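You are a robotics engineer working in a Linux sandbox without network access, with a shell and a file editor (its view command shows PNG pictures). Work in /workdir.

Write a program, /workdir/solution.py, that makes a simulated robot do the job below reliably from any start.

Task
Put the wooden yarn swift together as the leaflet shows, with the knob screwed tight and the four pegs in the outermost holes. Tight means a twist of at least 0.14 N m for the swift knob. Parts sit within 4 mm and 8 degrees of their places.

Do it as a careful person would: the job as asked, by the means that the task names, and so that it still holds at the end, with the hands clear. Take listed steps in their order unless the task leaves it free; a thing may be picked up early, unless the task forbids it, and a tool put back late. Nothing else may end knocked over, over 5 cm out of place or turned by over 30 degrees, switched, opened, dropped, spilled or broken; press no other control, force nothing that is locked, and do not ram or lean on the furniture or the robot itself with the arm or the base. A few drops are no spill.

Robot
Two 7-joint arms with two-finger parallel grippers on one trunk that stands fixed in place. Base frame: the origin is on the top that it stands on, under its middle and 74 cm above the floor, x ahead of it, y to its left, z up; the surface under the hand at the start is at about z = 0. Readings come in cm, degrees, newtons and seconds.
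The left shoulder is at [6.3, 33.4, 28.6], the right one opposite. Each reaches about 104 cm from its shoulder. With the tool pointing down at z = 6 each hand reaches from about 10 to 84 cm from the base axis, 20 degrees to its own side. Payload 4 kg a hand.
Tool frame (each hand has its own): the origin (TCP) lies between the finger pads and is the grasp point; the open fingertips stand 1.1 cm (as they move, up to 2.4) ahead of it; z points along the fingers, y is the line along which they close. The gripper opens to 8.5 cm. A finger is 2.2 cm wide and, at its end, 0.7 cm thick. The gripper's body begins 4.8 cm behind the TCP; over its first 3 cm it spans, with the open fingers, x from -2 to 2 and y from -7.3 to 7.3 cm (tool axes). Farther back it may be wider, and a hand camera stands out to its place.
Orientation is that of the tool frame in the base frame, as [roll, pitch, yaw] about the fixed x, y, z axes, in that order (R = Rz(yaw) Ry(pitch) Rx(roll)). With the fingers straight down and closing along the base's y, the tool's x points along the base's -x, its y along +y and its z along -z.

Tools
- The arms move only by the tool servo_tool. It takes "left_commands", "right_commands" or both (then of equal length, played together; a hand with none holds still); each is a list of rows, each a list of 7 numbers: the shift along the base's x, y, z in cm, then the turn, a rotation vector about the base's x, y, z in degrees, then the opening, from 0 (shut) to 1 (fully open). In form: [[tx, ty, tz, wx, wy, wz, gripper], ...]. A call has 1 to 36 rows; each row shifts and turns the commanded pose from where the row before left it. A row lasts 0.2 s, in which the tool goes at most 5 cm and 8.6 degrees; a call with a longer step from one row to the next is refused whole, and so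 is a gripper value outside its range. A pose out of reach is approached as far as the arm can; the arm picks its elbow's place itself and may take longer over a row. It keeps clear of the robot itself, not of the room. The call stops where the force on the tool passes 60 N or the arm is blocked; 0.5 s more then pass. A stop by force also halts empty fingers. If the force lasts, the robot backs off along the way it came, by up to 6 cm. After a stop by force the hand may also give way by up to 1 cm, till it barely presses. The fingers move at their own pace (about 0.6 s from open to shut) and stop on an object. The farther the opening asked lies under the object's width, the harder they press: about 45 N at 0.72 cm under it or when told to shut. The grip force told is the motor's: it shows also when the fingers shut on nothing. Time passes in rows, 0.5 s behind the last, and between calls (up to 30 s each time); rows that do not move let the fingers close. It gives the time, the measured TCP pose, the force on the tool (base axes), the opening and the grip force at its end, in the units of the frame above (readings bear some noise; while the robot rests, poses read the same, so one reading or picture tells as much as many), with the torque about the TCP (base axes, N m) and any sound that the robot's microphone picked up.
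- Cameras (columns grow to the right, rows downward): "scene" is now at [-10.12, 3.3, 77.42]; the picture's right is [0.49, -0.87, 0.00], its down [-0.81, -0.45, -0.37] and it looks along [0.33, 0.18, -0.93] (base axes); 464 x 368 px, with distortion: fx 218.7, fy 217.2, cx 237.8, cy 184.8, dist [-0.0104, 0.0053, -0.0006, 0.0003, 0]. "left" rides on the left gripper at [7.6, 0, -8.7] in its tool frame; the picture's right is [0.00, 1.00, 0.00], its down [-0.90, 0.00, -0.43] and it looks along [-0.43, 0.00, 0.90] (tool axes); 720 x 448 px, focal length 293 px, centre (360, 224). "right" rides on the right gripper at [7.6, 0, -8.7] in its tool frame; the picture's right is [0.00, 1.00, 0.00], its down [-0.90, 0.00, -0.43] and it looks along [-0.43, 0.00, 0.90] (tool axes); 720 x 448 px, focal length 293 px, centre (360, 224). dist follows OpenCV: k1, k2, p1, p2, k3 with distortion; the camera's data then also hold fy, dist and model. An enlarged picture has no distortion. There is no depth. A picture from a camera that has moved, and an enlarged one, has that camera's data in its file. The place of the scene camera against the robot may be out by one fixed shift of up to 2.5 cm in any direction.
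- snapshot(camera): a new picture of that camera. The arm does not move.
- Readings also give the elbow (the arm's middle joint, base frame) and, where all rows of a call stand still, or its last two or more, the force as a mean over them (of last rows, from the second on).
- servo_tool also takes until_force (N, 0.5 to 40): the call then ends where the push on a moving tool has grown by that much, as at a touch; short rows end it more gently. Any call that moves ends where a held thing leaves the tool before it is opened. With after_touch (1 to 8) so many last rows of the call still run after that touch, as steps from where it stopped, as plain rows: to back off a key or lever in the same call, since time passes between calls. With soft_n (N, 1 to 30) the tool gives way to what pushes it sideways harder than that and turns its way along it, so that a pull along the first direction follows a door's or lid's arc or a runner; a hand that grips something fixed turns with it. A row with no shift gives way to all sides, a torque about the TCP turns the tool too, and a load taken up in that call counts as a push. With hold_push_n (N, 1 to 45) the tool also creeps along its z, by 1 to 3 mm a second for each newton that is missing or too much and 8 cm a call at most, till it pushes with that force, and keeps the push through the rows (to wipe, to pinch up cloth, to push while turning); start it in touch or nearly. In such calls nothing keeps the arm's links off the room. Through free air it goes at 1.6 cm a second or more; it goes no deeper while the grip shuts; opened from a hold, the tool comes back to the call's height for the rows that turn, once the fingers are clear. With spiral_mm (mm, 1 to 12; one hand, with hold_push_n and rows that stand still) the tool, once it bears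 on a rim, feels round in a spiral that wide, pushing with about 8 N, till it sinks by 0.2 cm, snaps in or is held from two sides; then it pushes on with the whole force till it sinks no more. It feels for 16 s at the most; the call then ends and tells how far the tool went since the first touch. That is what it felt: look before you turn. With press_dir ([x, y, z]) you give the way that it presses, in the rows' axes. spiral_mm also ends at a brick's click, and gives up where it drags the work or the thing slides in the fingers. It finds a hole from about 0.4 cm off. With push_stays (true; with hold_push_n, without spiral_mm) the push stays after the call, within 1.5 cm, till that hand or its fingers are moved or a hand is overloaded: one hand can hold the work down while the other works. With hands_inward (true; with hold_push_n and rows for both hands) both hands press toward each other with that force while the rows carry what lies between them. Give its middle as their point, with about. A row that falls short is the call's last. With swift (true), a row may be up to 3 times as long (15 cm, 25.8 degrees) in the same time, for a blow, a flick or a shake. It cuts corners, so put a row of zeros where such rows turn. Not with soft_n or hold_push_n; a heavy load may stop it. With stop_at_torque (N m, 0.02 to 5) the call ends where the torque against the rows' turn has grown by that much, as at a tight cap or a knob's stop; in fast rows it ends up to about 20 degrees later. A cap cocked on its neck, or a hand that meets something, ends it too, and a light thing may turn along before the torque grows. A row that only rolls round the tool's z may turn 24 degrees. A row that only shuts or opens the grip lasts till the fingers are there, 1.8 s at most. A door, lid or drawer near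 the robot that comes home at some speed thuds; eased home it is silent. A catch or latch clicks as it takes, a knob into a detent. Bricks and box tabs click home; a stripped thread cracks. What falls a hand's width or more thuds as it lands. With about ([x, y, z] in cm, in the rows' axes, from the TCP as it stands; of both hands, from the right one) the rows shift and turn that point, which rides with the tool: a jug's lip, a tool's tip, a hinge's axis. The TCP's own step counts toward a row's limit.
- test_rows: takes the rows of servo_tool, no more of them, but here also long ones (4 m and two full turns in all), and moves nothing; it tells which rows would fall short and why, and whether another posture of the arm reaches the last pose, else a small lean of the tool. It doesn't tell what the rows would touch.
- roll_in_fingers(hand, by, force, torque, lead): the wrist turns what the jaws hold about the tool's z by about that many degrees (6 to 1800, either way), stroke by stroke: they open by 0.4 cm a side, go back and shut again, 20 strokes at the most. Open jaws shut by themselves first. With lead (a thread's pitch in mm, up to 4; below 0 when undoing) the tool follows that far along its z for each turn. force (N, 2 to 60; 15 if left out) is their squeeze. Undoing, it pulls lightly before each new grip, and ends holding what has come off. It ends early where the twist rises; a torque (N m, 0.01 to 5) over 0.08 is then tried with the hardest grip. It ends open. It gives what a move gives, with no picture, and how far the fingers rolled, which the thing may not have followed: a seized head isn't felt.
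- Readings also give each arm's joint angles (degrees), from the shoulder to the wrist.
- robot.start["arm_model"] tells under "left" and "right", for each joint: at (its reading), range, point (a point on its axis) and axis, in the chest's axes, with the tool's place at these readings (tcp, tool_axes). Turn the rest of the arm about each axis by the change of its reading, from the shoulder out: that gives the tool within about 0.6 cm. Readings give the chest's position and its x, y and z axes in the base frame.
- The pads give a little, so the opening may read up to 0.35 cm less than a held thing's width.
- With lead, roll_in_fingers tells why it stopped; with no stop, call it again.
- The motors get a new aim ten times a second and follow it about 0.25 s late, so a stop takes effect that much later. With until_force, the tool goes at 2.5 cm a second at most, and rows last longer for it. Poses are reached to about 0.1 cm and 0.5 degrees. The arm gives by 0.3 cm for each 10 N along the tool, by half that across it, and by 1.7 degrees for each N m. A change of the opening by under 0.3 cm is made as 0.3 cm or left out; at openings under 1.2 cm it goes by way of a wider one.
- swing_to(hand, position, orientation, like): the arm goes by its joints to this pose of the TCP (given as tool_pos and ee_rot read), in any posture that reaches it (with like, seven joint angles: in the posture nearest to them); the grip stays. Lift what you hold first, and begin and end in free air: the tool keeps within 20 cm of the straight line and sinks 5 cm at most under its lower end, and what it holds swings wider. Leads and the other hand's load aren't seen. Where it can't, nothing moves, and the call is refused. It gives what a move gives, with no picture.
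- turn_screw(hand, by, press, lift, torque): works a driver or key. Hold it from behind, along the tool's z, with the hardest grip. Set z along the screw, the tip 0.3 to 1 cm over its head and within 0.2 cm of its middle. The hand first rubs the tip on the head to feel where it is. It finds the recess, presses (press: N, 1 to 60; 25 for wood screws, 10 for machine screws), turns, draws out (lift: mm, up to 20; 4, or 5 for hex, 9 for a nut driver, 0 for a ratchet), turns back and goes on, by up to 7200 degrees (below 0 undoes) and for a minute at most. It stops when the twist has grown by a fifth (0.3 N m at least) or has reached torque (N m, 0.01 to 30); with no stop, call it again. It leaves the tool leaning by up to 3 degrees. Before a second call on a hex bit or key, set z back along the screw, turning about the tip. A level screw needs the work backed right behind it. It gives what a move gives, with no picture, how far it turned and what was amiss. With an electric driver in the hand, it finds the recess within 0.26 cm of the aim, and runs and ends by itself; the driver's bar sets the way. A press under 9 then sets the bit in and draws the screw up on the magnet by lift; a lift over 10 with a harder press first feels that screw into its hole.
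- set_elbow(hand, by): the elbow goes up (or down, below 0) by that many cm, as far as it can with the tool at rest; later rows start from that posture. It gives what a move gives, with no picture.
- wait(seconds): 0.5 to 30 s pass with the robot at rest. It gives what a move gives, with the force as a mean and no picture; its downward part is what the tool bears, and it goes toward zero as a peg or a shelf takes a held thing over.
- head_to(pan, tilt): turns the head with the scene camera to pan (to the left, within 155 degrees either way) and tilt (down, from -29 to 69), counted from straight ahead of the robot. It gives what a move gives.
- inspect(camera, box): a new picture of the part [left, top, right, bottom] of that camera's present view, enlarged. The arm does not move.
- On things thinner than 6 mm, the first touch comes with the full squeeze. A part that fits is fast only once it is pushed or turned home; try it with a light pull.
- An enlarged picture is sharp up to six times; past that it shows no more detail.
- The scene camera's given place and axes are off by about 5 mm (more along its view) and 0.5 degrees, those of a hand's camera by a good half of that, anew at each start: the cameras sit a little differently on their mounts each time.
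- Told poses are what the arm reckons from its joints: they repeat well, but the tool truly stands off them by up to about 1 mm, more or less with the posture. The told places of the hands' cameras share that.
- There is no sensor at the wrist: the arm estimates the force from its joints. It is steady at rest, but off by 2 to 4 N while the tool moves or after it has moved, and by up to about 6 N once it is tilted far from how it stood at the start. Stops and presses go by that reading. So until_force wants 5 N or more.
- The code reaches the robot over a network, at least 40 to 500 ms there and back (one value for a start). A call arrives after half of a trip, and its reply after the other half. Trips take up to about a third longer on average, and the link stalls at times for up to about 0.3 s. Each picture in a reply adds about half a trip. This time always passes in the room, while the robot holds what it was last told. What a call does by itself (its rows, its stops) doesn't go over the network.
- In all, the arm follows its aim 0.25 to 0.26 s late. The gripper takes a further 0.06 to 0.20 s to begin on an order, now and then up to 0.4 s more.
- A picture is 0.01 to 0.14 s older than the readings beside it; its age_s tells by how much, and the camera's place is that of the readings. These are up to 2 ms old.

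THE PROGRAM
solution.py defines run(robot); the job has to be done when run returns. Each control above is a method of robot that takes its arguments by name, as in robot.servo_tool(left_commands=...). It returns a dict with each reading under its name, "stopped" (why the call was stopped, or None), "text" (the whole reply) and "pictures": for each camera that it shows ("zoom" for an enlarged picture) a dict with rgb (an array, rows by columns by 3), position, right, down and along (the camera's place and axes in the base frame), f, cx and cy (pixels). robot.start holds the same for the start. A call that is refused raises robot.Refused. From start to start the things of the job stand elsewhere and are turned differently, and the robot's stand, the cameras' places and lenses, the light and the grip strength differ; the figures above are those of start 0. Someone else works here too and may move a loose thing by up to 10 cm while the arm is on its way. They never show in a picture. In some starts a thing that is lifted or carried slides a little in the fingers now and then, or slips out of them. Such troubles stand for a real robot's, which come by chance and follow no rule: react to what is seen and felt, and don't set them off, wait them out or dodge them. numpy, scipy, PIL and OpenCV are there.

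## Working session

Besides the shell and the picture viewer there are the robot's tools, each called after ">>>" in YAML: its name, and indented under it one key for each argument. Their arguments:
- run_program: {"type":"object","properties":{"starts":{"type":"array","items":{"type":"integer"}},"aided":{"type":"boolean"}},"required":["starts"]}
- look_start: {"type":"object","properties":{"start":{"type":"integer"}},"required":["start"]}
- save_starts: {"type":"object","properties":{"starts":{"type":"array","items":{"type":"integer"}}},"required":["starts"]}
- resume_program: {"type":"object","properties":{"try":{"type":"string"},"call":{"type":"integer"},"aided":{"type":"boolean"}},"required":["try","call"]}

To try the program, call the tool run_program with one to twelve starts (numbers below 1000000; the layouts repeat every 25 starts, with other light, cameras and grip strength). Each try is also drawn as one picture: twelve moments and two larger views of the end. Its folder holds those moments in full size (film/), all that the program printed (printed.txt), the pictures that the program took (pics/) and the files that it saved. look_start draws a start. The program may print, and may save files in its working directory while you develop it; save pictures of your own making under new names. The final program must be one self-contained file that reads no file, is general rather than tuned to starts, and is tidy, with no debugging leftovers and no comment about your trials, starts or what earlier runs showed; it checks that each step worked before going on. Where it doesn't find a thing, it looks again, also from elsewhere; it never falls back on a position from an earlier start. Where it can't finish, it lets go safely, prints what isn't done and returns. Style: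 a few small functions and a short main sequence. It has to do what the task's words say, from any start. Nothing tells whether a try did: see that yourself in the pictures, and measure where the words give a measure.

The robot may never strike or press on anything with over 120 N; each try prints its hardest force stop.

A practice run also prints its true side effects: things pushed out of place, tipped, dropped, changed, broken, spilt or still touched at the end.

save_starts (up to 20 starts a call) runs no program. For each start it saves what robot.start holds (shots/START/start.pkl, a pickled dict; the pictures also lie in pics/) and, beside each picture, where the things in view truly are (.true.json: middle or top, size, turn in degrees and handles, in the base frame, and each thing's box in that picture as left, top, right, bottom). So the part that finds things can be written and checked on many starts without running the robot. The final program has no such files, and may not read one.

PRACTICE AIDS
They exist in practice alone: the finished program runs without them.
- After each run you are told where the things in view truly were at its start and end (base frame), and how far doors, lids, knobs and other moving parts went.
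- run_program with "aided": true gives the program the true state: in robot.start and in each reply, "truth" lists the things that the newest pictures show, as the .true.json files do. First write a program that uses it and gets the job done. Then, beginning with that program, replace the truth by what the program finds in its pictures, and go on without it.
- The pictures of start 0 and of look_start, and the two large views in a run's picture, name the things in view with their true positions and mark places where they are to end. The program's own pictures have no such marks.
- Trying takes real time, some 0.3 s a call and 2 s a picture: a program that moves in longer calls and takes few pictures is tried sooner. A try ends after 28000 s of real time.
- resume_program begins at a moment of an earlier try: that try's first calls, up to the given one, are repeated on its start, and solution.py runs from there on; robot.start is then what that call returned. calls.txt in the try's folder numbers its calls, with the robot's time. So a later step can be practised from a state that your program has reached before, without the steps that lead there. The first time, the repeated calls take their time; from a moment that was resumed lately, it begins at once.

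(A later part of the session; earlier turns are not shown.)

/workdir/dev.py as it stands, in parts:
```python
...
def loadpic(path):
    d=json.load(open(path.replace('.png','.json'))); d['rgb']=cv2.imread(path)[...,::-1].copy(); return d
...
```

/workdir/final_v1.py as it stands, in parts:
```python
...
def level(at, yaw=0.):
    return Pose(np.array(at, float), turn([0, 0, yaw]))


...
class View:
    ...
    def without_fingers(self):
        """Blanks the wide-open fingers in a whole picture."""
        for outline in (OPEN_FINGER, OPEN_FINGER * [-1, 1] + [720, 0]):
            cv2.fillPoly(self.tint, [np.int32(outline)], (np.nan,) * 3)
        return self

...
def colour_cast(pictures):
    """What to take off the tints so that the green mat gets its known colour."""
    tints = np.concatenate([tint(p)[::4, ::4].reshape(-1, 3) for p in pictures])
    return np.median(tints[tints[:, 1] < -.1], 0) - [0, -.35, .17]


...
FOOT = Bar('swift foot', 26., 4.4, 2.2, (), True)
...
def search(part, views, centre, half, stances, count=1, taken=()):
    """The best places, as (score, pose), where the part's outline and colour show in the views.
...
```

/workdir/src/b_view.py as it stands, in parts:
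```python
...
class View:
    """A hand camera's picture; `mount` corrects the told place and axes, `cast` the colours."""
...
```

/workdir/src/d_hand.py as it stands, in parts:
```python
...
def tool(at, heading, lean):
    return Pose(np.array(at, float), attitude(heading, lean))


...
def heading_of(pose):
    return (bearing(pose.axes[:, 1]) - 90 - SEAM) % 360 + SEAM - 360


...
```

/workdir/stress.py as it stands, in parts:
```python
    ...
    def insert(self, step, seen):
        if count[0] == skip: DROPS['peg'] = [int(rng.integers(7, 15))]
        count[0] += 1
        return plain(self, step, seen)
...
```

>>> run_program:
  starts: [13,14,15,16,17,18,19,20,21,22,23,24]
  aided: false

```text
start 13: the program ran to its end; ended at 1039 s after 539 calls; force stops 0; side effects: none; picture: runs/052_start13/film.png
truly, at the start (base frame, cm): swift foot middle [16.6, 17.2, 3.9], turned -84.0 degrees; cross foot middle [19.0, 45.8, 1.9], turned 0.0 degrees; swift arm middle [19.0, 52.8, 1.7], turned 0.0 degrees; swift arm middle [19.0, 59.4, 1.7], turned 0.0 degrees; wooden collar middle [5.9, -11.3, 3.2], turned -92.0 degrees; nylon washer middle [6.7, -19.3, 3.2], turned -92.0 degrees; yarn peg middle [18.4, -11.6, 5.6], turned -92.0 degrees; yarn peg middle [23.9, -11.8, 5.6], turned -92.0 degrees; yarn peg middle [18.2, -19.6, 5.6], turned -92.0 degrees; yarn peg middle [23.7, -19.8, 5.6], turned -92.0 degrees; swift knob middle [12.4, -11.9, 3.0], turned -92.0 degrees; yarn swift leaflet middle [49.3, 17.4, 13.3], turned -90.0 degrees; peg rack board middle [14.3, -15.5, 1.5], turned -92.0 degrees; long parts board middle [19.0, 52.4, 0.4], turned -90.0 degrees
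truly, at the end (base frame, cm): swift foot middle [17.5, 15.8, 3.9], turned -90.0 degrees; cross foot middle [17.5, 15.9, 1.1], turned 0.0 degrees; swift arm middle [17.6, 15.9, 5.8], turned -92.0 degrees; swift arm middle [17.5, 15.9, 5.8], turned -2.0 degrees; yarn peg middle [35.6, 15.4, 10.1], turned -107.0 degrees; yarn peg middle [-0.5, 16.4, 10.1], turned -113.0 degrees; yarn peg middle [18.1, 33.9, 10.1], turned 178.0 degrees; yarn peg middle [17.1, -2.1, 10.1], turned 165.0 degrees; swift knob middle [17.5, 15.8, 7.7], turned -58.0 degrees; long parts board middle [19.0, 52.4, 0.4], turned -90.0 degrees; peg rack board middle [14.3, -15.5, 1.5], turned -92.0 degrees; yellow t-shirt middle [52.1, -42.2, -0.1], its own corners (two of the hem, then the upper outer ends) [[28.9, -25.9, 0.2], [28.9, -59.2, 0.2], [63.3, -60.4, -8.7], [63.6, -17.3, 0.3]], the middle of its top edge [72.4, -42.5, 0.2], 100% lying open
peg: right hand: the peg slipped out
peg: right hand: the peg slipped out
The swift is together.

start 14: the program ran to its end; ended at 806 s after 433 calls; force stops 0; side effects: none; picture: runs/052_start14/film.png
truly, at the start (base frame, cm): 
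truly, at the end (base frame, cm): swift foot middle [17.4, 15.5, 3.9], turned -92.0 degrees; cross foot middle [17.4, 15.5, 1.1], turned -2.0 degrees; swift arm middle [17.5, 15.5, 5.8], turned -92.0 degrees; swift arm middle [17.5, 15.5, 5.8], turned -2.0 degrees; yarn peg middle [16.9, -2.5, 10.1], turned -103.0 degrees; yarn peg middle [18.1, 33.5, 10.1], turned 163.0 degrees; yarn peg middle [35.5, 14.8, 10.1], turned -107.0 degrees; yarn peg middle [-0.5, 16.2, 10.1], turned -105.0 degrees; swift knob middle [17.4, 15.5, 7.7], turned -51.0 degrees; long parts board middle [19.1, 50.9, 0.4], turned -83.0 degrees; peg rack board middle [17.8, -14.0, 1.5], turned -84.0 degrees; yellow t-shirt middle [52.1, -42.2, -0.1], its own corners (two of the hem, then the upper outer ends) [[28.9, -25.9, 0.2], [28.9, -59.2, 0.2], [63.3, -60.4, -8.7], [63.6, -17.3, 0.3]], the middle of its top edge [72.4, -42.5, 0.2], 100% lying open
swift foot: the swift foot is not where it was expected
The swift is together.

start 15: the program ran to its end; ended at 937 s after 448 calls; force stops 0; side effects: none; picture: runs/052_start15/film.png
truly, at the start (base frame, cm): swift foot middle [16.2, 14.3, 3.9], turned -108.0 degrees; cross foot middle [19.5, 44.6, 1.9], turned -1.0 degrees; swift arm middle [19.6, 51.6, 1.7], turned -1.0 degrees; swift arm middle [19.7, 58.2, 1.7], turned -1.0 degrees; wooden collar middle [7.9, -11.3, 3.2], turned -90.0 degrees; nylon washer middle [8.9, -19.3, 3.2], turned -90.0 degrees; yarn peg middle [20.4, -11.3, 5.6], turned -90.0 degrees; yarn peg middle [25.9, -11.3, 5.6], turned -90.0 degrees; yarn peg middle [20.4, -19.3, 5.6], turned -90.0 degrees; yarn peg middle [25.9, -19.3, 5.6], turned -90.0 degrees; swift knob middle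 [14.4, -11.8, 3.0], turned -90.0 degrees; yarn swift leaflet middle [53.5, 13.4, 13.3], turned -102.0 degrees; peg rack board middle [16.4, -15.3, 1.5], turned -90.0 degrees
truly, at the end (base frame, cm): swift foot middle [17.6, 15.5, 3.9], turned -95.0 degrees; cross foot middle [17.6, 15.5, 1.1], turned -5.0 degrees; swift arm middle [17.6, 15.4, 5.8], turned -94.0 degrees; swift arm middle [17.6, 15.5, 5.8], turned -4.0 degrees; yarn peg middle [16.3, -2.6, 10.1], turned -104.0 degrees; yarn peg middle [35.6, 14.1, 10.1], turned -105.0 degrees; yarn peg middle [19.0, 33.4, 10.1], turned -180.0 degrees; yarn peg middle [-0.3, 16.8, 10.1], turned -115.0 degrees; swift knob middle [17.6, 15.5, 7.7], turned -62.0 degrees; long parts board middle [19.6, 51.2, 0.4], turned -91.0 degrees; peg rack board middle [16.4, -15.3, 1.5], turned -90.0 degrees; yellow t-shirt middle [52.1, -42.2, -0.1], its own corners (two of the hem, then the upper outer ends) [[28.9, -25.9, 0.2], [28.9, -59.2, 0.2], [63.3, -60.4, -8.7], [63.6, -17.3, 0.3]], the middle of its top edge [72.4, -42.5, 0.2], 100% lying open
The swift is together.

start 16: the program ran to its end; ended at 820 s after 421 calls; force stops 0; side effects: none; picture: runs/052_start16/film.png
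truly, at the start (base frame, cm): swift foot middle [17.0, 13.8, 3.9], turned -112.0 degrees; cross foot middle [18.5, 43.2, 1.9], turned 2.0 degrees; swift arm middle [18.2, 50.2, 1.7], turned 2.0 degrees; swift arm middle [17.9, 56.8, 1.7], turned 2.0 degrees; wooden collar middle [10.1, -9.8, 3.2], turned -99.0 degrees; nylon washer middle [9.8, -17.9, 3.2], turned -99.0 degrees; yarn peg middle [22.5, -11.9, 5.6], turned -99.0 degrees; yarn peg middle [27.9, -12.8, 5.6], turned -99.0 degrees; yarn peg middle [21.2, -19.8, 5.6], turned -99.0 degrees; yarn peg middle [26.6, -20.6, 5.6], turned -99.0 degrees; swift knob middle [16.5, -11.4, 3.0], turned -99.0 degrees; yarn swift leaflet middle [49.8, 14.8, 13.3], turned -87.0 degrees; peg rack board middle [17.9, -15.2, 1.5], turned -99.0 degrees
truly, at the end (base frame, cm): swift foot middle [17.9, 15.8, 3.9], turned -94.0 degrees; cross foot middle [17.9, 15.8, 1.1], turned -4.0 degrees; swift arm middle [17.9, 15.8, 5.8], turned -93.0 degrees; swift arm middle [17.9, 15.8, 5.8], turned -3.0 degrees; yarn peg middle [16.8, -2.1, 10.1], turned -114.0 degrees; yarn peg middle [35.9, 15.0, 10.1], turned -136.0 degrees; yarn peg middle [-0.1, 16.7, 10.1], turned -136.0 degrees; yarn peg middle [18.8, 33.8, 10.1], turned 162.0 degrees; swift knob middle [17.9, 15.8, 7.7], turned -67.0 degrees; long parts board middle [18.2, 49.8, 0.4], turned -88.0 degrees; peg rack board middle [17.9, -15.2, 1.5], turned -99.0 degrees; yellow t-shirt middle [52.1, -42.2, -0.1], its own corners (two of the hem, then the upper outer ends) [[28.9, -25.9, 0.2], [28.9, -59.2, 0.2], [63.3, -60.4, -8.7], [63.6, -17.3, 0.3]], the middle of its top edge [72.4, -42.5, 0.2], 100% lying open
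The swift is together.

start 17: the program ran to its end; ended at 863 s after 469 calls; force stops 0; side effects: none; picture: runs/052_start17/film.png
truly, at the start (base frame, cm): swift foot middle [15.8, 18.2, 3.9], turned -95.0 degrees; cross foot middle [19.1, 45.6, 1.9], turned 8.0 degrees; swift arm middle [18.1, 52.6, 1.7], turned 8.0 degrees; swift arm middle [17.2, 59.1, 1.7], turned 8.0 degrees; wooden collar middle [9.6, -12.6, 3.2], turned -92.0 degrees; nylon washer middle [10.4, -20.7, 3.2], turned -92.0 degrees; yarn peg middle [22.1, -13.0, 5.6], turned -92.0 degrees; yarn peg middle [27.6, -13.2, 5.6], turned -92.0 degrees; yarn peg middle [21.9, -21.0, 5.6], turned -92.0 degrees; yarn peg middle [27.3, -21.2, 5.6], turned -92.0 degrees; swift knob middle [16.1, -13.3, 3.0], turned -92.0 degrees; yarn swift leaflet middle [48.4, 16.2, 13.3], turned -92.0 degrees
truly, at the end (base frame, cm): swift foot middle [17.6, 14.9, 3.9], turned -93.0 degrees; cross foot middle [17.6, 14.9, 1.1], turned -3.0 degrees; swift arm middle [17.6, 15.0, 5.8], turned -92.0 degrees; swift arm middle [17.6, 15.0, 5.8], turned -2.0 degrees; yarn peg middle [35.5, 14.3, 10.1], turned -137.0 degrees; yarn peg middle [18.3, 33.0, 10.1], turned 164.0 degrees; yarn peg middle [16.8, -3.0, 10.1], turned -112.0 degrees; yarn peg middle [-0.5, 15.6, 10.1], turned -110.0 degrees; swift knob middle [17.6, 14.9, 7.7], turned -62.0 degrees; long parts board middle [18.2, 52.2, 0.4], turned -82.0 degrees; peg rack board middle [17.8, -16.8, 1.5], turned -91.0 degrees; yellow t-shirt middle [52.1, -42.2, -0.1], its own corners (two of the hem, then the upper outer ends) [[29.0, -25.8, 0.2], [29.0, -59.2, 0.2], [63.4, -60.4, -8.7], [63.6, -17.3, 0.3]], the middle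 of its top edge [72.4, -42.5, 0.2], 100% lying open
cross foot: left hand: the cross foot slipped out
The swift is together.

start 18: the program ran to its end; ended at 788 s after 428 calls; force stops 0; side effects: none; picture: runs/052_start18/film.png
truly, at the start (base frame, cm): swift foot middle [16.6, 15.3, 3.9], turned -90.0 degrees; cross foot middle [20.3, 46.0, 1.9], turned 9.0 degrees; swift arm middle [19.3, 52.9, 1.7], turned 9.0 degrees; swift arm middle [18.3, 59.5, 1.7], turned 9.0 degrees; wooden collar middle [6.8, -11.2, 3.2], turned -97.0 degrees; nylon washer middle [6.8, -19.2, 3.2], turned -97.0 degrees; yarn peg middle [19.2, -12.7, 5.6], turned -97.0 degrees; yarn peg middle [24.7, -13.4, 5.6], turned -97.0 degrees; yarn peg middle [18.2, -20.7, 5.6], turned -97.0 degrees; yarn peg middle [23.7, -21.4, 5.6], turned -97.0 degrees; swift knob middle [13.2, -12.5, 3.0], turned -97.0 degrees; yarn swift leaflet middle [53.9, 15.2, 13.3], turned -93.0 degrees; long parts board middle [19.3, 52.5, 0.4], turned -81.0 degrees; peg rack board middle [14.8, -16.2, 1.5], turned -97.0 degrees
truly, at the end (base frame, cm): swift foot middle [17.5, 15.6, 3.9], turned -92.0 degrees; cross foot middle [17.5, 15.6, 1.1], turned -3.0 degrees; swift arm middle [17.5, 15.7, 5.8], turned -93.0 degrees; swift arm middle [17.5, 15.7, 5.8], turned -3.0 degrees; yarn peg middle [16.4, -2.3, 10.1], turned -112.0 degrees; yarn peg middle [35.4, 14.6, 10.1], turned -112.0 degrees; yarn peg middle [-0.5, 16.7, 10.1], turned -121.0 degrees; yarn peg middle [18.6, 33.6, 10.1], turned 158.0 degrees; swift knob middle [17.5, 15.6, 7.7], turned -13.0 degrees; long parts board middle [19.3, 52.5, 0.4], turned -81.0 degrees; peg rack board middle [14.7, -16.2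, 1.5], turned -97.0 degrees; yellow t-shirt middle [52.1, -42.2, -0.1], its own corners (two of the hem, then the upper outer ends) [[28.9, -25.9, 0.2], [28.9, -59.2, 0.2], [63.3, -60.4, -8.7], [63.6, -17.3, 0.3]], the middle of its top edge [72.4, -42.5, 0.2], 100% lying open
The swift is together.

start 19: the program ran to its end; ended at 838 s after 465 calls; force stops 0; side effects: none; picture: runs/052_start19/film.png
truly, at the start (base frame, cm): swift foot middle [16.8, 17.9, 3.9], turned -92.0 degrees; cross foot middle [19.1, 43.5, 1.9], turned 0.0 degrees; swift arm middle [19.1, 50.5, 1.7], turned 0.0 degrees; swift arm middle [19.1, 57.1, 1.7], turned 0.0 degrees; wooden collar middle [5.1, -14.4, 3.2], turned -79.0 degrees; nylon washer middle [7.6, -22.1, 3.2], turned -79.0 degrees; yarn peg middle [17.4, -12.1, 5.6], turned -79.0 degrees; yarn peg middle [22.8, -11.1, 5.6], turned -79.0 degrees; yarn peg middle [18.9, -20.0, 5.6], turned -79.0 degrees; yarn peg middle [24.3, -19.0, 5.6], turned -79.0 degrees; swift knob middle [11.6, -13.7, 3.0], turned -79.0 degrees; yarn swift leaflet middle [53.6, 14.8, 13.3], turned -99.0 degrees; peg rack board middle [14.2, -16.8, 1.5], turned -79.0 degrees; long parts board middle [19.1, 50.1, 0.4], turned -90.0 degrees
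truly, at the end (base frame, cm): swift foot middle [17.2, 15.2, 3.9], turned -91.0 degrees; cross foot middle [17.3, 15.2, 1.1], turned -1.0 degrees; swift arm middle [17.2, 15.2, 5.8], turned -92.0 degrees; swift arm middle [17.2, 15.3, 5.8], turned -2.0 degrees; yarn peg middle [35.1, 14.7, 10.1], turned -78.0 degrees; yarn peg middle [16.6, -2.8, 10.1], turned -95.0 degrees; yarn peg middle [17.7, 33.2, 10.1], turned -169.0 degrees; yarn peg middle [-0.8, 15.8, 10.1], turned -104.0 degrees; swift knob middle [17.2, 15.2, 7.7], turned 28.0 degrees; long parts board middle [19.1, 50.1, 0.4], turned -90.0 degrees; peg rack board middle [14.2, -16.8, 1.5], turned -79.0 degrees; yellow t-shirt middle [52.1, -42.2, -0.1], its own corners (two of the hem, then the upper outer ends) [[28.9, -25.9, 0.2], [28.9, -59.2, 0.2], [63.3, -60.4, -8.7], [63.6, -17.3, 0.3]], the middle of its top edge [72.4, -42.5, 0.2], 100% lying open
swift foot: the fingers missed the swift foot
The swift is together.

start 20: the program ran to its end; ended at 880 s after 447 calls; force stops 0; side effects: none; picture: runs/052_start20/film.png
truly, at the start (base frame, cm): swift foot middle [16.8, 13.4, 3.9], turned -101.0 degrees; cross foot middle [18.8, 46.2, 1.9], turned -8.0 degrees; swift arm middle [19.9, 53.2, 1.7], turned -8.0 degrees; swift arm middle [20.8, 59.7, 1.7], turned -8.0 degrees; wooden collar middle [6.7, -12.8, 3.2], turned -86.0 degrees; nylon washer middle [8.3, -20.7, 3.2], turned -86.0 degrees; yarn peg middle [19.1, -11.9, 5.6], turned -86.0 degrees; yarn peg middle [24.6, -11.5, 5.6], turned -86.0 degrees; yarn peg middle [19.7, -19.9, 5.6], turned -86.0 degrees; yarn peg middle [25.2, -19.5, 5.6], turned -86.0 degrees; swift knob middle [13.2, -12.8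, 3.0], turned -86.0 degrees; yarn swift leaflet middle [50.1, 15.4, 13.3], turned -90.0 degrees; peg rack board middle [15.4, -16.2, 1.5], turned -86.0 degrees; long parts board middle [19.8, 52.8, 0.4], turned -98.0 degrees
truly, at the end (base frame, cm): swift foot middle [18.1, 15.3, 3.9], turned -90.0 degrees; cross foot middle [18.1, 15.3, 1.1], turned 0.0 degrees; swift arm middle [18.1, 15.3, 5.8], turned -91.0 degrees; swift arm middle [18.1, 15.3, 5.8], turned -1.0 degrees; yarn peg middle [18.4, 33.3, 10.1], turned -166.0 degrees; yarn peg middle [36.1, 15.0, 10.1], turned -103.0 degrees; yarn peg middle [17.8, -2.7, 10.1], turned -102.0 degrees; yarn peg middle [0.1, 15.6, 10.1], turned -106.0 degrees; swift knob middle [18.1, 15.3, 7.7], turned -52.0 degrees; long parts board middle [19.8, 52.8, 0.4], turned -98.0 degrees; peg rack board middle [15.4, -16.2, 1.5], turned -86.0 degrees; yellow t-shirt middle [52.1, -42.2, -0.1], its own corners (two of the hem, then the upper outer ends) [[28.9, -25.9, 0.2], [28.9, -59.2, 0.2], [63.3, -60.4, -8.7], [63.6, -17.3, 0.3]], the middle of its top edge [72.4, -42.5, 0.2], 100% lying open
The swift is together.

start 21: the program ran to its end; ended at 914 s after 465 calls; force stops 0; side effects: none; picture: runs/052_start21/film.png
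truly, at the start (base frame, cm): swift foot middle [16.8, 14.7, 3.9], turned -80.0 degrees; cross foot middle [18.5, 44.3, 1.9], turned -2.0 degrees; swift arm middle [18.7, 51.3, 1.7], turned -2.0 degrees; swift arm middle [18.9, 57.9, 1.7], turned -2.0 degrees; wooden collar middle [9.7, -11.2, 3.2], turned -92.0 degrees; nylon washer middle [10.4, -19.3, 3.2], turned -92.0 degrees; yarn peg middle [22.2, -11.6, 5.6], turned -92.0 degrees; yarn peg middle [27.7, -11.8, 5.6], turned -92.0 degrees; yarn peg middle [21.9, -19.6, 5.6], turned -92.0 degrees; yarn peg middle [27.4, -19.8, 5.6], turned -92.0 degrees; swift knob middle [16.2, -11.9, 3.0], turned -92.0 degrees; yarn swift leaflet middle [51.4, 13.5, 13.3], turned -90.0 degrees; peg rack board middle [18.1, -15.5, 1.5], turned -92.0 degrees; yellow t-shirt middle [52.1, -42.2, -0.1], its own corners (two of the hem, then the upper outer ends) [[28.9, -25.9, 0.2], [28.9, -59.2, 0.2], [63.3, -60.4, -8.7], [63.6, -17.3, 0.3]], the middle of its top edge [72.4, -42.5, 0.2], 100% lying open
truly, at the end (base frame, cm): swift foot middle [17.7, 14.8, 3.9], turned -94.0 degrees; cross foot middle [17.7, 14.8, 1.1], turned -4.0 degrees; swift arm middle [17.8, 14.8, 5.8], turned -98.0 degrees; swift arm middle [17.8, 14.8, 5.8], turned -8.0 degrees; wooden collar middle [17.7, 14.8, 3.3], turned -141.0 degrees; yarn peg middle [-0.1, 17.2, 10.1], turned -103.0 degrees; yarn peg middle [15.4, -3.1, 10.1], turned -107.0 degrees; yarn peg middle [20.2, 32.6, 10.1], turned -179.0 degrees; yarn peg middle [35.6, 12.4, 10.1], turned -107.0 degrees; swift knob middle [17.7, 14.8, 7.7], turned -61.0 degrees; long parts board middle [18.7, 50.9, 0.4], turned -92.0 degrees; peg rack board middle [18.1, -15.5, 1.5], turned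 -92.0 degrees; yellow t-shirt middle [52.1, -42.2, -0.1], its own corners (two of the hem, then the upper outer ends) [[28.9, -25.9, 0.2], [28.9, -59.2, 0.2], [63.3, -60.4, -8.7], [63.6, -17.3, 0.3]], the middle of its top edge [72.4, -42.5, 0.2], 100% lying open
swift foot: the swift foot is not where it was expected
The swift is together.

start 22: the program ran to its end; ended at 895 s after 486 calls; force stops 0; side effects: none; picture: runs/052_start22/film.png
truly, at the start (base frame, cm): swift foot middle [16.3, 14.1, 3.9], turned -95.0 degrees; cross foot middle [19.0, 45.3, 1.9], turned -6.0 degrees; swift arm middle [19.6, 52.3, 1.7], turned -6.0 degrees; swift arm middle [20.3, 58.9, 1.7], turned -6.0 degrees; wooden collar middle [7.8, -12.2, 3.2], turned -91.0 degrees; nylon washer middle [8.7, -20.2, 3.2], turned -91.0 degrees; yarn peg middle [20.3, -12.3, 5.6], turned -91.0 degrees; yarn peg middle [25.8, -12.4, 5.6], turned -91.0 degrees; yarn peg middle [20.2, -20.3, 5.6], turned -91.0 degrees; yarn peg middle [25.7, -20.4, 5.6], turned -91.0 degrees; swift knob middle [14.3, -12.8, 3.0], turned -91.0 degrees; yarn swift leaflet middle [50.9, 14.8, 13.3], turned -87.0 degrees; peg rack board middle [16.2, -16.3, 1.5], turned -91.0 degrees; yellow t-shirt middle [52.1, -42.2, -0.1], its own corners (two of the hem, then the upper outer ends) [[28.9, -25.9, 0.2], [28.9, -59.2, 0.2], [63.3, -60.4, -8.7], [63.6, -17.3, 0.3]], the middle of its top edge [72.4, -42.5, 0.2], 100% lying open
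truly, at the end (base frame, cm): swift foot middle [17.4, 15.7, 3.9], turned -95.0 degrees; cross foot middle [17.4, 15.7, 1.1], turned -5.0 degrees; swift arm middle [17.3, 15.8, 5.8], turned -95.0 degrees; swift arm middle [17.3, 15.8, 5.8], turned -5.0 degrees; yarn peg middle [35.3, 14.1, 10.1], turned -79.0 degrees; yarn peg middle [15.6, -2.1, 10.1], turned -106.0 degrees; yarn peg middle [-0.6, 17.4, 10.1], turned -109.0 degrees; yarn peg middle [19.0, 33.8, 10.1], turned 160.0 degrees; swift knob middle [17.4, 15.7, 7.7], turned -64.0 degrees; long parts board middle [19.6, 51.9, 0.4], turned -96.0 degrees; peg rack board middle [16.2, -16.2, 1.5], turned -91.0 degrees; yellow t-shirt middle [52.1, -42.2, -0.1], its own corners (two of the hem, then the upper outer ends) [[28.9, -25.9, 0.2], [28.9, -59.2, 0.2], [63.3, -60.4, -8.7], [63.6, -17.3, 0.3]], the middle of its top edge [72.4, -42.5, 0.2], 100% lying open
cross foot: left hand: the cross foot slipped out
The swift is together.

start 23: the program ran to its end; ended at 915 s after 409 calls; force stops 0; side effects: none; picture: runs/052_start23/film.png
truly, at the start (base frame, cm): swift foot middle [15.7, 15.4, 3.9], turned -106.0 degrees; cross foot middle [18.3, 44.1, 1.9], turned -2.0 degrees; swift arm middle [18.5, 51.1, 1.7], turned -2.0 degrees; swift arm middle [18.8, 57.7, 1.7], turned -2.0 degrees; wooden collar middle [10.5, -8.7, 3.2], turned -101.0 degrees; nylon washer middle [9.9, -16.8, 3.2], turned -101.0 degrees; yarn peg middle [22.7, -11.2, 5.6], turned -101.0 degrees; yarn peg middle [28.1, -12.3, 5.6], turned -101.0 degrees; yarn peg middle [21.1, -19.1, 5.6], turned -101.0 degrees; yarn peg middle [26.5, -20.2, 5.6], turned -101.0 degrees; swift knob middle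 [16.8, -10.5, 3.0], turned -101.0 degrees; long parts board middle [18.5, 50.7, 0.4], turned -92.0 degrees; yarn swift leaflet middle [47.9, 15.6, 13.3], turned -83.0 degrees; peg rack board middle [18.0, -14.3, 1.5], turned -101.0 degrees
truly, at the end (base frame, cm): swift foot middle [17.9, 15.4, 3.9], turned -92.0 degrees; cross foot middle [17.9, 15.4, 1.1], turned -2.0 degrees; swift arm middle [18.0, 15.3, 5.8], turned -95.0 degrees; swift arm middle [18.0, 15.4, 5.8], turned -5.0 degrees; yarn peg middle [16.5, -2.6, 10.1], turned -100.0 degrees; yarn peg middle [0.0, 16.9, 10.1], turned -126.0 degrees; yarn peg middle [35.9, 13.8, 10.1], turned -41.0 degrees; yarn peg middle [19.5, 33.3, 10.1], turned 154.0 degrees; swift knob middle [17.9, 15.4, 7.7], turned -68.0 degrees; long parts board middle [18.5, 50.7, 0.4], turned -92.0 degrees; peg rack board middle [18.1, -14.4, 1.5], turned -101.0 degrees; yellow t-shirt middle [52.1, -42.2, -0.1], its own corners (two of the hem, then the upper outer ends) [[28.9, -25.9, 0.2], [28.9, -59.2, 0.2], [63.3, -60.4, -8.7], [63.6, -17.3, 0.3]], the middle of its top edge [72.4, -42.5, 0.2], 100% lying open
The swift is together.

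start 24: the program ran to its end; ended at 784 s after 435 calls; force stops 0; side effects: none; picture: runs/052_start24/film.png
truly, at the start (base frame, cm): swift foot middle [16.8, 14.2, 3.9], turned -97.0 degrees; cross foot middle [18.6, 43.5, 1.9], turned 4.0 degrees; swift arm middle [18.1, 50.5, 1.7], turned 4.0 degrees; swift arm middle [17.7, 57.1, 1.7], turned 4.0 degrees; wooden collar middle [8.4, -11.6, 3.2], turned -92.0 degrees; nylon washer middle [9.1, -19.7, 3.2], turned -92.0 degrees; yarn peg middle [20.9, -12.1, 5.6], turned -92.0 degrees; yarn peg middle [26.4, -12.3, 5.6], turned -92.0 degrees; yarn peg middle [20.6, -20.1, 5.6], turned -92.0 degrees; yarn peg middle [26.1, -20.3, 5.6], turned -92.0 degrees; swift knob middle [14.9, -12.4, 3.0], turned -92.0 degrees; long parts board middle [18.1, 50.1, 0.4], turned -86.0 degrees; yarn swift leaflet middle [48.8, 14.9, 13.3], turned -86.0 degrees; peg rack board middle [16.8, -15.9, 1.5], turned -92.0 degrees
truly, at the end (base frame, cm): swift foot middle [17.5, 15.3, 3.9], turned -94.0 degrees; cross foot middle [17.6, 15.4, 1.1], turned -4.0 degrees; swift arm middle [17.6, 15.4, 5.8], turned -94.0 degrees; swift arm middle [17.6, 15.4, 5.8], turned -4.0 degrees; yarn peg middle [-0.4, 16.8, 10.1], turned -109.0 degrees; yarn peg middle [16.2, -2.6, 10.1], turned -109.0 degrees; yarn peg middle [35.5, 14.0, 10.1], turned -109.0 degrees; yarn peg middle [18.9, 33.3, 10.1], turned 158.0 degrees; swift knob middle [17.5, 15.3, 7.7], turned -62.0 degrees; long parts board middle [18.1, 50.1, 0.4], turned -86.0 degrees; peg rack board middle [16.7, -15.9, 1.5], turned -92.0 degrees; yellow t-shirt middle [52.1, -42.2, -0.1], its own corners (two of the hem, then the upper outer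 ends) [[28.9, -25.9, 0.2], [28.9, -59.2, 0.2], [63.3, -60.4, -8.7], [63.6, -17.3, 0.3]], the middle of its top edge [72.4, -42.5, 0.2], 100% lying open
The swift is together.
```

```bash
cd /workdir; ls runs/052_start18 runs/052_start18/pics | head -20; grep -n -B14 -A3 "roll_in" runs/052_start18/calls.txt | cut -c1-220 | head -40; for n in 13 14 15 16 17 18 19 20 21 22 23 24; do echo -n "$n: "; grep "roll_in" runs/052_start$n/calls.txt | cut -d' ' -f1-2 | tr '\n' ';'; echo; done
```

```text
runs/052_start18:
calls.txt
film
film.png
pics
printed.txt
solution.py

runs/052_start18/pics:
000_left.json
000_left.png
000_right.json
000_right.png
000_scene.json
000_scene.png
008_left.json
008_left.png
010_left.json
010_left.png
012_left.json
241-241 347.9 s test_rows
242-242 350.2 s servo_tool
243-243 350.3 s snapshot
244-244 351.3 s servo_tool
245-245 353.9 s servo_tool
246-246 355.6 s servo_tool
247-247 358.7 s servo_tool
248-248 359.6 s servo_tool
249-249 359.6 s inspect
250-250 360.7 s servo_tool
251-251 361.5 s servo_tool
252-252 363.8 s servo_tool
253-253 367.5 s servo_tool
254-254 369.1 s servo_tool
255:255 434.9 s roll_in_fingers
256:256 494.8 s roll_in_fingers
257:257 563.4 s roll_in_fingers
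258-258 565.2 s servo_tool
259-259 566.0 s servo_tool
260-260 566.0 s test_rows
13: 254 475.6;255 536.5;256 586.6;
14: 260 471.1;261 532.1;262 582.4;
15: 275 553.8;276 615.0;277 665.2;
16: 248 473.4;249 534.5;250 584.6;
17: 296 527.7;297 587.6;298 637.6;
18: 255 434.9;256 494.8;257 563.4;
19: 286 475.6;287 535.9;288 603.0;
20: 274 511.4;275 572.0;276 622.0;
21: 292 547.6;293 607.6;294 658.1;
22: 313 554.2;314 626.5;315 661.9;
23: 234 512.9;235 574.1;236 625.1;
24: 262 448.4;263 508.5;264 558.7;
```

View /workdir/runs/052_start19/film.png

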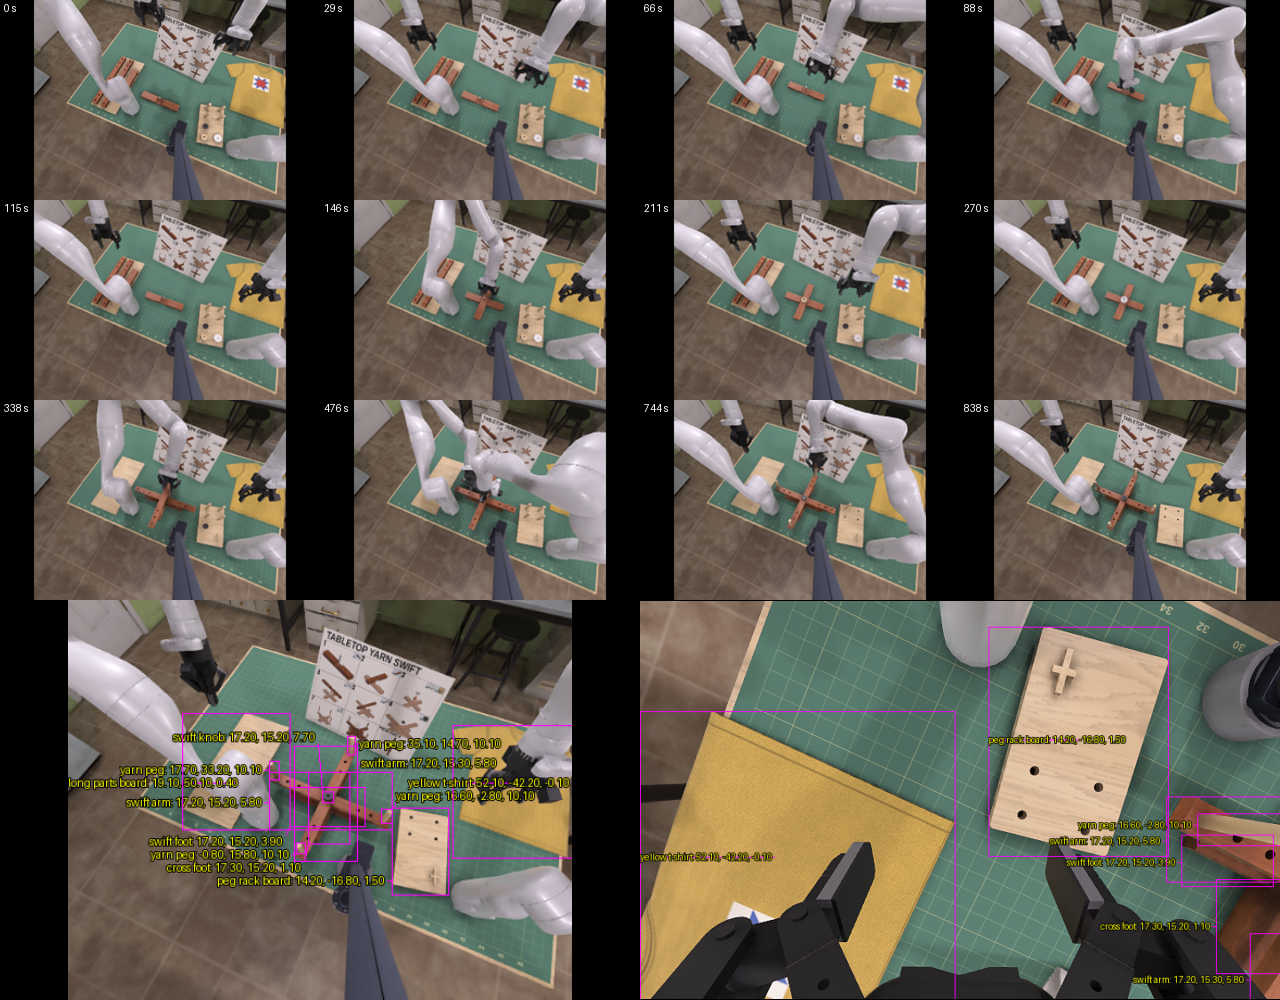

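```bash
cd /workdir; cat > t14.py <<'P'
from dev import *
import os
for n in range(13,25):
    run=f'runs/052_start{n}'; C=[l.split() for l in open(run+'/calls.txt') if l[0].isdigit()]
    first=[int(c[0]) for c in C if c[3]=='roll_in_fingers'][0]
    snap=[int(c[0]) for c in C if c[3]=='snapshot' and int(c[0])<first][-1]
    f=glob.glob(run+f'/pics/{snap:03d}_*.json')
    if not f: print(n,'none',snap); continue
    v=View(loadpic(f[0].replace('.json','.png')),np.zeros(6),np.zeros(3))
    print(n,'knob grip heading %.0f'%heading_of(v.tool),v.tool.at)
P
python3 t14.py; grep -h -A2 "roll" runs/045_*/log.txt | grep "^   roll" | cut -c1-260; grep -h "roll_" runs/045_start300/log.txt | cut -c1-250
```

```text
13 none 242
14 knob grip heading 18 [29.42 54.04 23.07]
15 knob grip heading -10 [27.56 19.03 23.04]
16 none 234
17 none 284
18 knob grip heading 15 [30.48 -7.89 22.96]
19 none 274
20 none 262
21 none 280
22 none 297
23 none 222
24 none 250
   roll 363.0 the twist at the wrist rose to the torque asked for
   roll 383.0 the twist at the wrist rose to the torque asked for
   roll 391.0 the twist at the wrist rose to the torque asked for
   roll 363.0 the twist at the wrist rose to the torque asked for
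   roll 373.0 the twist at the wrist rose to the torque asked for
   roll 373.0 the twist at the wrist rose to the torque asked for
   roll 373.0 the twist at the wrist rose to the torque asked for
   roll 370.0 the twist at the wrist rose to the torque asked for
   roll 190.0 the twist at the wrist rose to the torque asked for
   roll 383.0 the twist at the wrist rose to the torque asked for
   roll 363.0 the twist at the wrist rose to the torque asked for
   roll 373.0 the twist at the wrist rose to the torque asked for
      . r roll_ 468.9 [17.92 15.43  9.9 ] q [  90.   40.   23.   93.  -19.   52. -145.] F [-1.7  2.1  0.2] w 4.48 
      . r roll_ 528.9 [17.82 15.44  9.71] q [  96.   42.   33.   93.  -26.   53. -169.] F [-1.2  0.   0.9] w 4.52 
      . r roll_ 579.0 [17.72 15.5   9.62] q [ 71.  39.  -8.  92.   7.  49. -43.] F [-0.9  1.   0.2] w 4.52 the twist at the wrist rose to the torque asked for
```

```bash
cd /workdir; cat > solution.py <<'P'
def run(robot):
    def show(tag):
        for camera in 'right', 'left':
            r = robot.snapshot(camera=camera)
            print(tag, camera, [(t['name'], t['yaw'], t['centre'], t.get('foot_top_z')) for t in r.get('truth') or [] if 'knob' in t['name'] or t['name'] == 'swift foot'])
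    print(robot.start['stopped'], robot.start.get('fingers rolled'), robot.start['right_tool_pos'])
    show('before')
    for torque in .25, .3:
        r = robot.roll_in_fingers(hand='right', by=360, force=20, torque=torque, lead=1.25)
        print(torque, r['stopped'], r.get('fingers rolled'), r['right_tool_pos'])
        show('after')
P
```

```text
(no output)
```

>>> resume_program:
  try: "052_start18"
  call: 257
  aided: true

```text
start 18: the program ran to its end; ended at 589 s after 8 calls; force stops 0; side effects: none; picture: runs/053_start18/film.png
truly, at the start (base frame, cm): swift foot middle [16.6, 15.3, 3.9], turned -90.0 degrees; cross foot middle [20.3, 46.0, 1.9], turned 9.0 degrees; swift arm middle [19.3, 52.9, 1.7], turned 9.0 degrees; swift arm middle [18.3, 59.5, 1.7], turned 9.0 degrees; wooden collar middle [6.8, -11.2, 3.2], turned -97.0 degrees; nylon washer middle [6.8, -19.2, 3.2], turned -97.0 degrees; yarn peg middle [19.2, -12.7, 5.6], turned -97.0 degrees; yarn peg middle [24.7, -13.4, 5.6], turned -97.0 degrees; yarn peg middle [18.2, -20.7, 5.6], turned -97.0 degrees; yarn peg middle [23.7, -21.4, 5.6], turned -97.0 degrees; swift knob middle [13.2, -12.5, 3.0], turned -97.0 degrees; yarn swift leaflet middle [53.9, 15.2, 13.3], turned -93.0 degrees; long parts board middle [19.3, 52.5, 0.4], turned -81.0 degrees; peg rack board middle [14.8, -16.2, 1.5], turned -97.0 degrees
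truly, at the end (base frame, cm): swift foot middle [17.2, 16.3, 3.9], turned -94.0 degrees; cross foot middle [17.2, 16.3, 1.1], turned -5.0 degrees; swift arm middle [17.2, 16.3, 5.8], turned -97.0 degrees; swift arm middle [17.2, 16.3, 5.8], turned -7.0 degrees; wooden collar middle [17.2, 16.3, 3.3], turned -148.0 degrees; nylon washer middle [17.2, 16.4, 4.6], turned -148.0 degrees; yarn peg middle [19.2, -12.7, 5.6], turned -97.0 degrees; yarn peg middle [24.7, -13.4, 5.6], turned -97.0 degrees; yarn peg middle [18.2, -20.7, 5.6], turned -97.0 degrees; yarn peg middle [23.7, -21.4, 5.6], turned -97.0 degrees; swift knob middle [17.2, 16.3, 7.7], turned -15.0 degrees; long parts board middle [19.3, 52.5, 0.4], turned -81.0 degrees; yarn swift leaflet middle [53.9, 15.2, 13.3], turned -93.0 degrees; peg rack board middle [14.8, -16.2, 1.5], turned -97.0 degrees
the twist at the wrist rose to the torque asked for 682.0 [17.67, 15.55, 9.54]
before right [('swift foot', -92.0, [17.5, 15.6, 3.9], [0.0, 7.8]), ('swift knob', -13.0, [17.5, 15.6, 7.7], [6.8, 8.6])]
before left [('swift foot', -92.0, [17.5, 15.6, 3.9], [0.0, 7.8]), ('swift knob', -13.0, [17.5, 15.6, 7.7], [6.8, 8.6])]
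0.25 the twist at the wrist rose to the torque asked for 2.0 [17.59, 15.55, 9.56]
after right [('swift foot', -92.0, [17.3, 15.8, 3.9], [0.0, 7.8]), ('swift knob', -12.0, [17.3, 15.8, 7.7], [6.8, 8.6])]
after left [('swift foot', -92.0, [17.3, 15.8, 3.9], [0.0, 7.8]), ('swift knob', -12.0, [17.3, 15.8, 7.7], [6.8, 8.6])]
0.3 the twist at the wrist rose to the torque asked for 11.0 [17.54, 15.59, 9.56]
after right [('swift foot', -94.0, [17.2, 16.3, 3.9], [0.0, 7.8]), ('swift knob', -15.0, [17.2, 16.3, 7.7], [6.8, 8.6])]
after left [('swift foot', -94.0, [17.2, 16.3, 3.9], [0.0, 7.8]), ('swift knob', -15.0, [17.2, 16.3, 7.7], [6.8, 8.6])]
```

```bash
cd /workdir; cp final_v1.py solution.py
```

```text
(no output)
```

```bash
cd /workdir; cmp final_v1.py solution.py && cmp solution.py runs/052_start19/solution.py && echo same; sed -n 22,62p runs/052_start19/calls.txt | awk '{printf "%s:%s:%s ", $1,$2,substr($4,1,4)}'; echo; ls runs/052_start19/pics | grep png | tr '\n' ' ' | cut -c1-400; echo; python3 - <<'P'
import sys; sys.path.insert(0,'/workdir')
from dev import *
for n in (14,19,21):
    run=f'runs/052_start{n}'
    sv=[f for f in sorted(glob.glob(run+'/pics/*_right.png')) if 14<int(f.split('/')[-1][:3])<75]
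    pics=[loadpic(f) for f in sv]; cast=colour_cast(pics[:4])
    for f,p in zip(sv,pics):
        v=View(p,np.zeros(6),cast).without_fingers()
        s,pose=search(FOOT,[v],v.eye,22,[level([0,0,0],a) for a in range(-90,90,3)])[0]
        if s>.3 and pose.at[1]<33: print(n,f.split('/')[-1][:3],'tool z %.0f'%v.tool.at[2],'%.2f'%s,pose.at[:2].round(1),round(pose.yaw))
P
```

```text
same
22:34.7:serv 23:34.8:snap 24:38.4:test 25:40.6:serv 26:40.6:snap 27:41.9:serv 28:42.0:snap 29:44.4:test 30:47.6:serv 31:47.7:snap 32:48.8:serv 33:51.4:serv 34:52.6:serv 35:53.8:serv 36:55.0:serv 37:55.1:test 38:58.9:serv 39:59.7:swin 40:59.8:test 41:61.0:serv 42:61.8:swin 43:61.9:test 44:65.8:serv 45:65.9:snap 46:67.3:serv 47:67.4:snap 48:67.6:test 49:71.0:serv 50:71.8:swin 51:72.5:test 52:75.6:serv 53:75.8:snap 54:77.0:serv 55:77.1:snap 56:79.1:test 57:82.5:serv 58:82.6:snap 59:83.8:serv 60:86.6:serv 61:87.8:serv 62:88.7:serv 
000_left.png 000_right.png 000_scene.png 007_left.png 009_left.png 012_left.png 014_left.png 020_right.png 023_right.png 025_right.png 028_right.png 032_right.png 034_right.png 038_right.png 055_right.png 057_right.png 064_right.png 067_right.png 071_right.png 085_right.png 088_right.png 095_left.png 097_left.png 101_left.png 109_zoom.png 122_left.png 124_left.png 131_right.png 133_right.png 135_r

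14 024 tool z 24 0.35 [14.8  6.2] 87
14 026 tool z 24 0.33 [15.9 16.6] 87
14 029 tool z 15 0.90 [15.5 16.9] 87
14 033 tool z 23 0.93 [15.3 17. ] 87
14 035 tool z 23 0.91 [15.5 17.2] 87
14 039 tool z 12 0.46 [12.9 11.2] -90
14 052 tool z 23 0.92 [12.4 10.4] 87
14 054 tool z 23 0.80 [12.6 10.4] 87
14 061 tool z 23 0.93 [12.5 10.5] 87
14 064 tool z 23 0.80 [12.5 10.4] 87
14 068 tool z 12 0.47 [12.1 10.6] -90
19 023 tool z 24 0.34 [17.1  7. ] -90
19 025 tool z 24 0.34 [17.4 17.6] 87
19 028 tool z 15 0.88 [17.  17.8] 87
19 032 tool z 23 0.94 [16.8 17.7] 87
19 034 tool z 23 0.91 [17.1 18. ] 87
19 038 tool z 12 0.50 [19.4 17.9] 87
19 055 tool z 23 0.92 [25.  16.9] 87
19 057 tool z 23 0.93 [25.  17.1] 87
19 064 tool z 23 0.92 [25. 17.] 87
19 067 tool z 23 0.93 [25.1 17. ] 87
19 071 tool z 12 0.50 [24.8 17.2] -90
21 024 tool z 24 0.42 [17.5 14.3] -81
21 026 tool z 24 0.39 [17.3 15. ] -81
21 029 tool z 15 0.87 [17.4 14.7] -81
21 033 tool z 23 0.94 [17.4 14.6] -81
21 035 tool z 23 0.93 [17.4 14.8] -81
21 039 tool z 12 0.58 [11.  12.3] -81
21 052 tool z 23 0.89 [ 8.6 10.7] -81
21 054 tool z 23 0.87 [ 8.8 11.1] -81
21 061 tool z 23 0.89 [ 8.6 10.7] -81
21 064 tool z 23 0.88 [ 8.8 11.1] -81
21 068 tool z 12 0.36 [ 7.9 11.3] -78
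```

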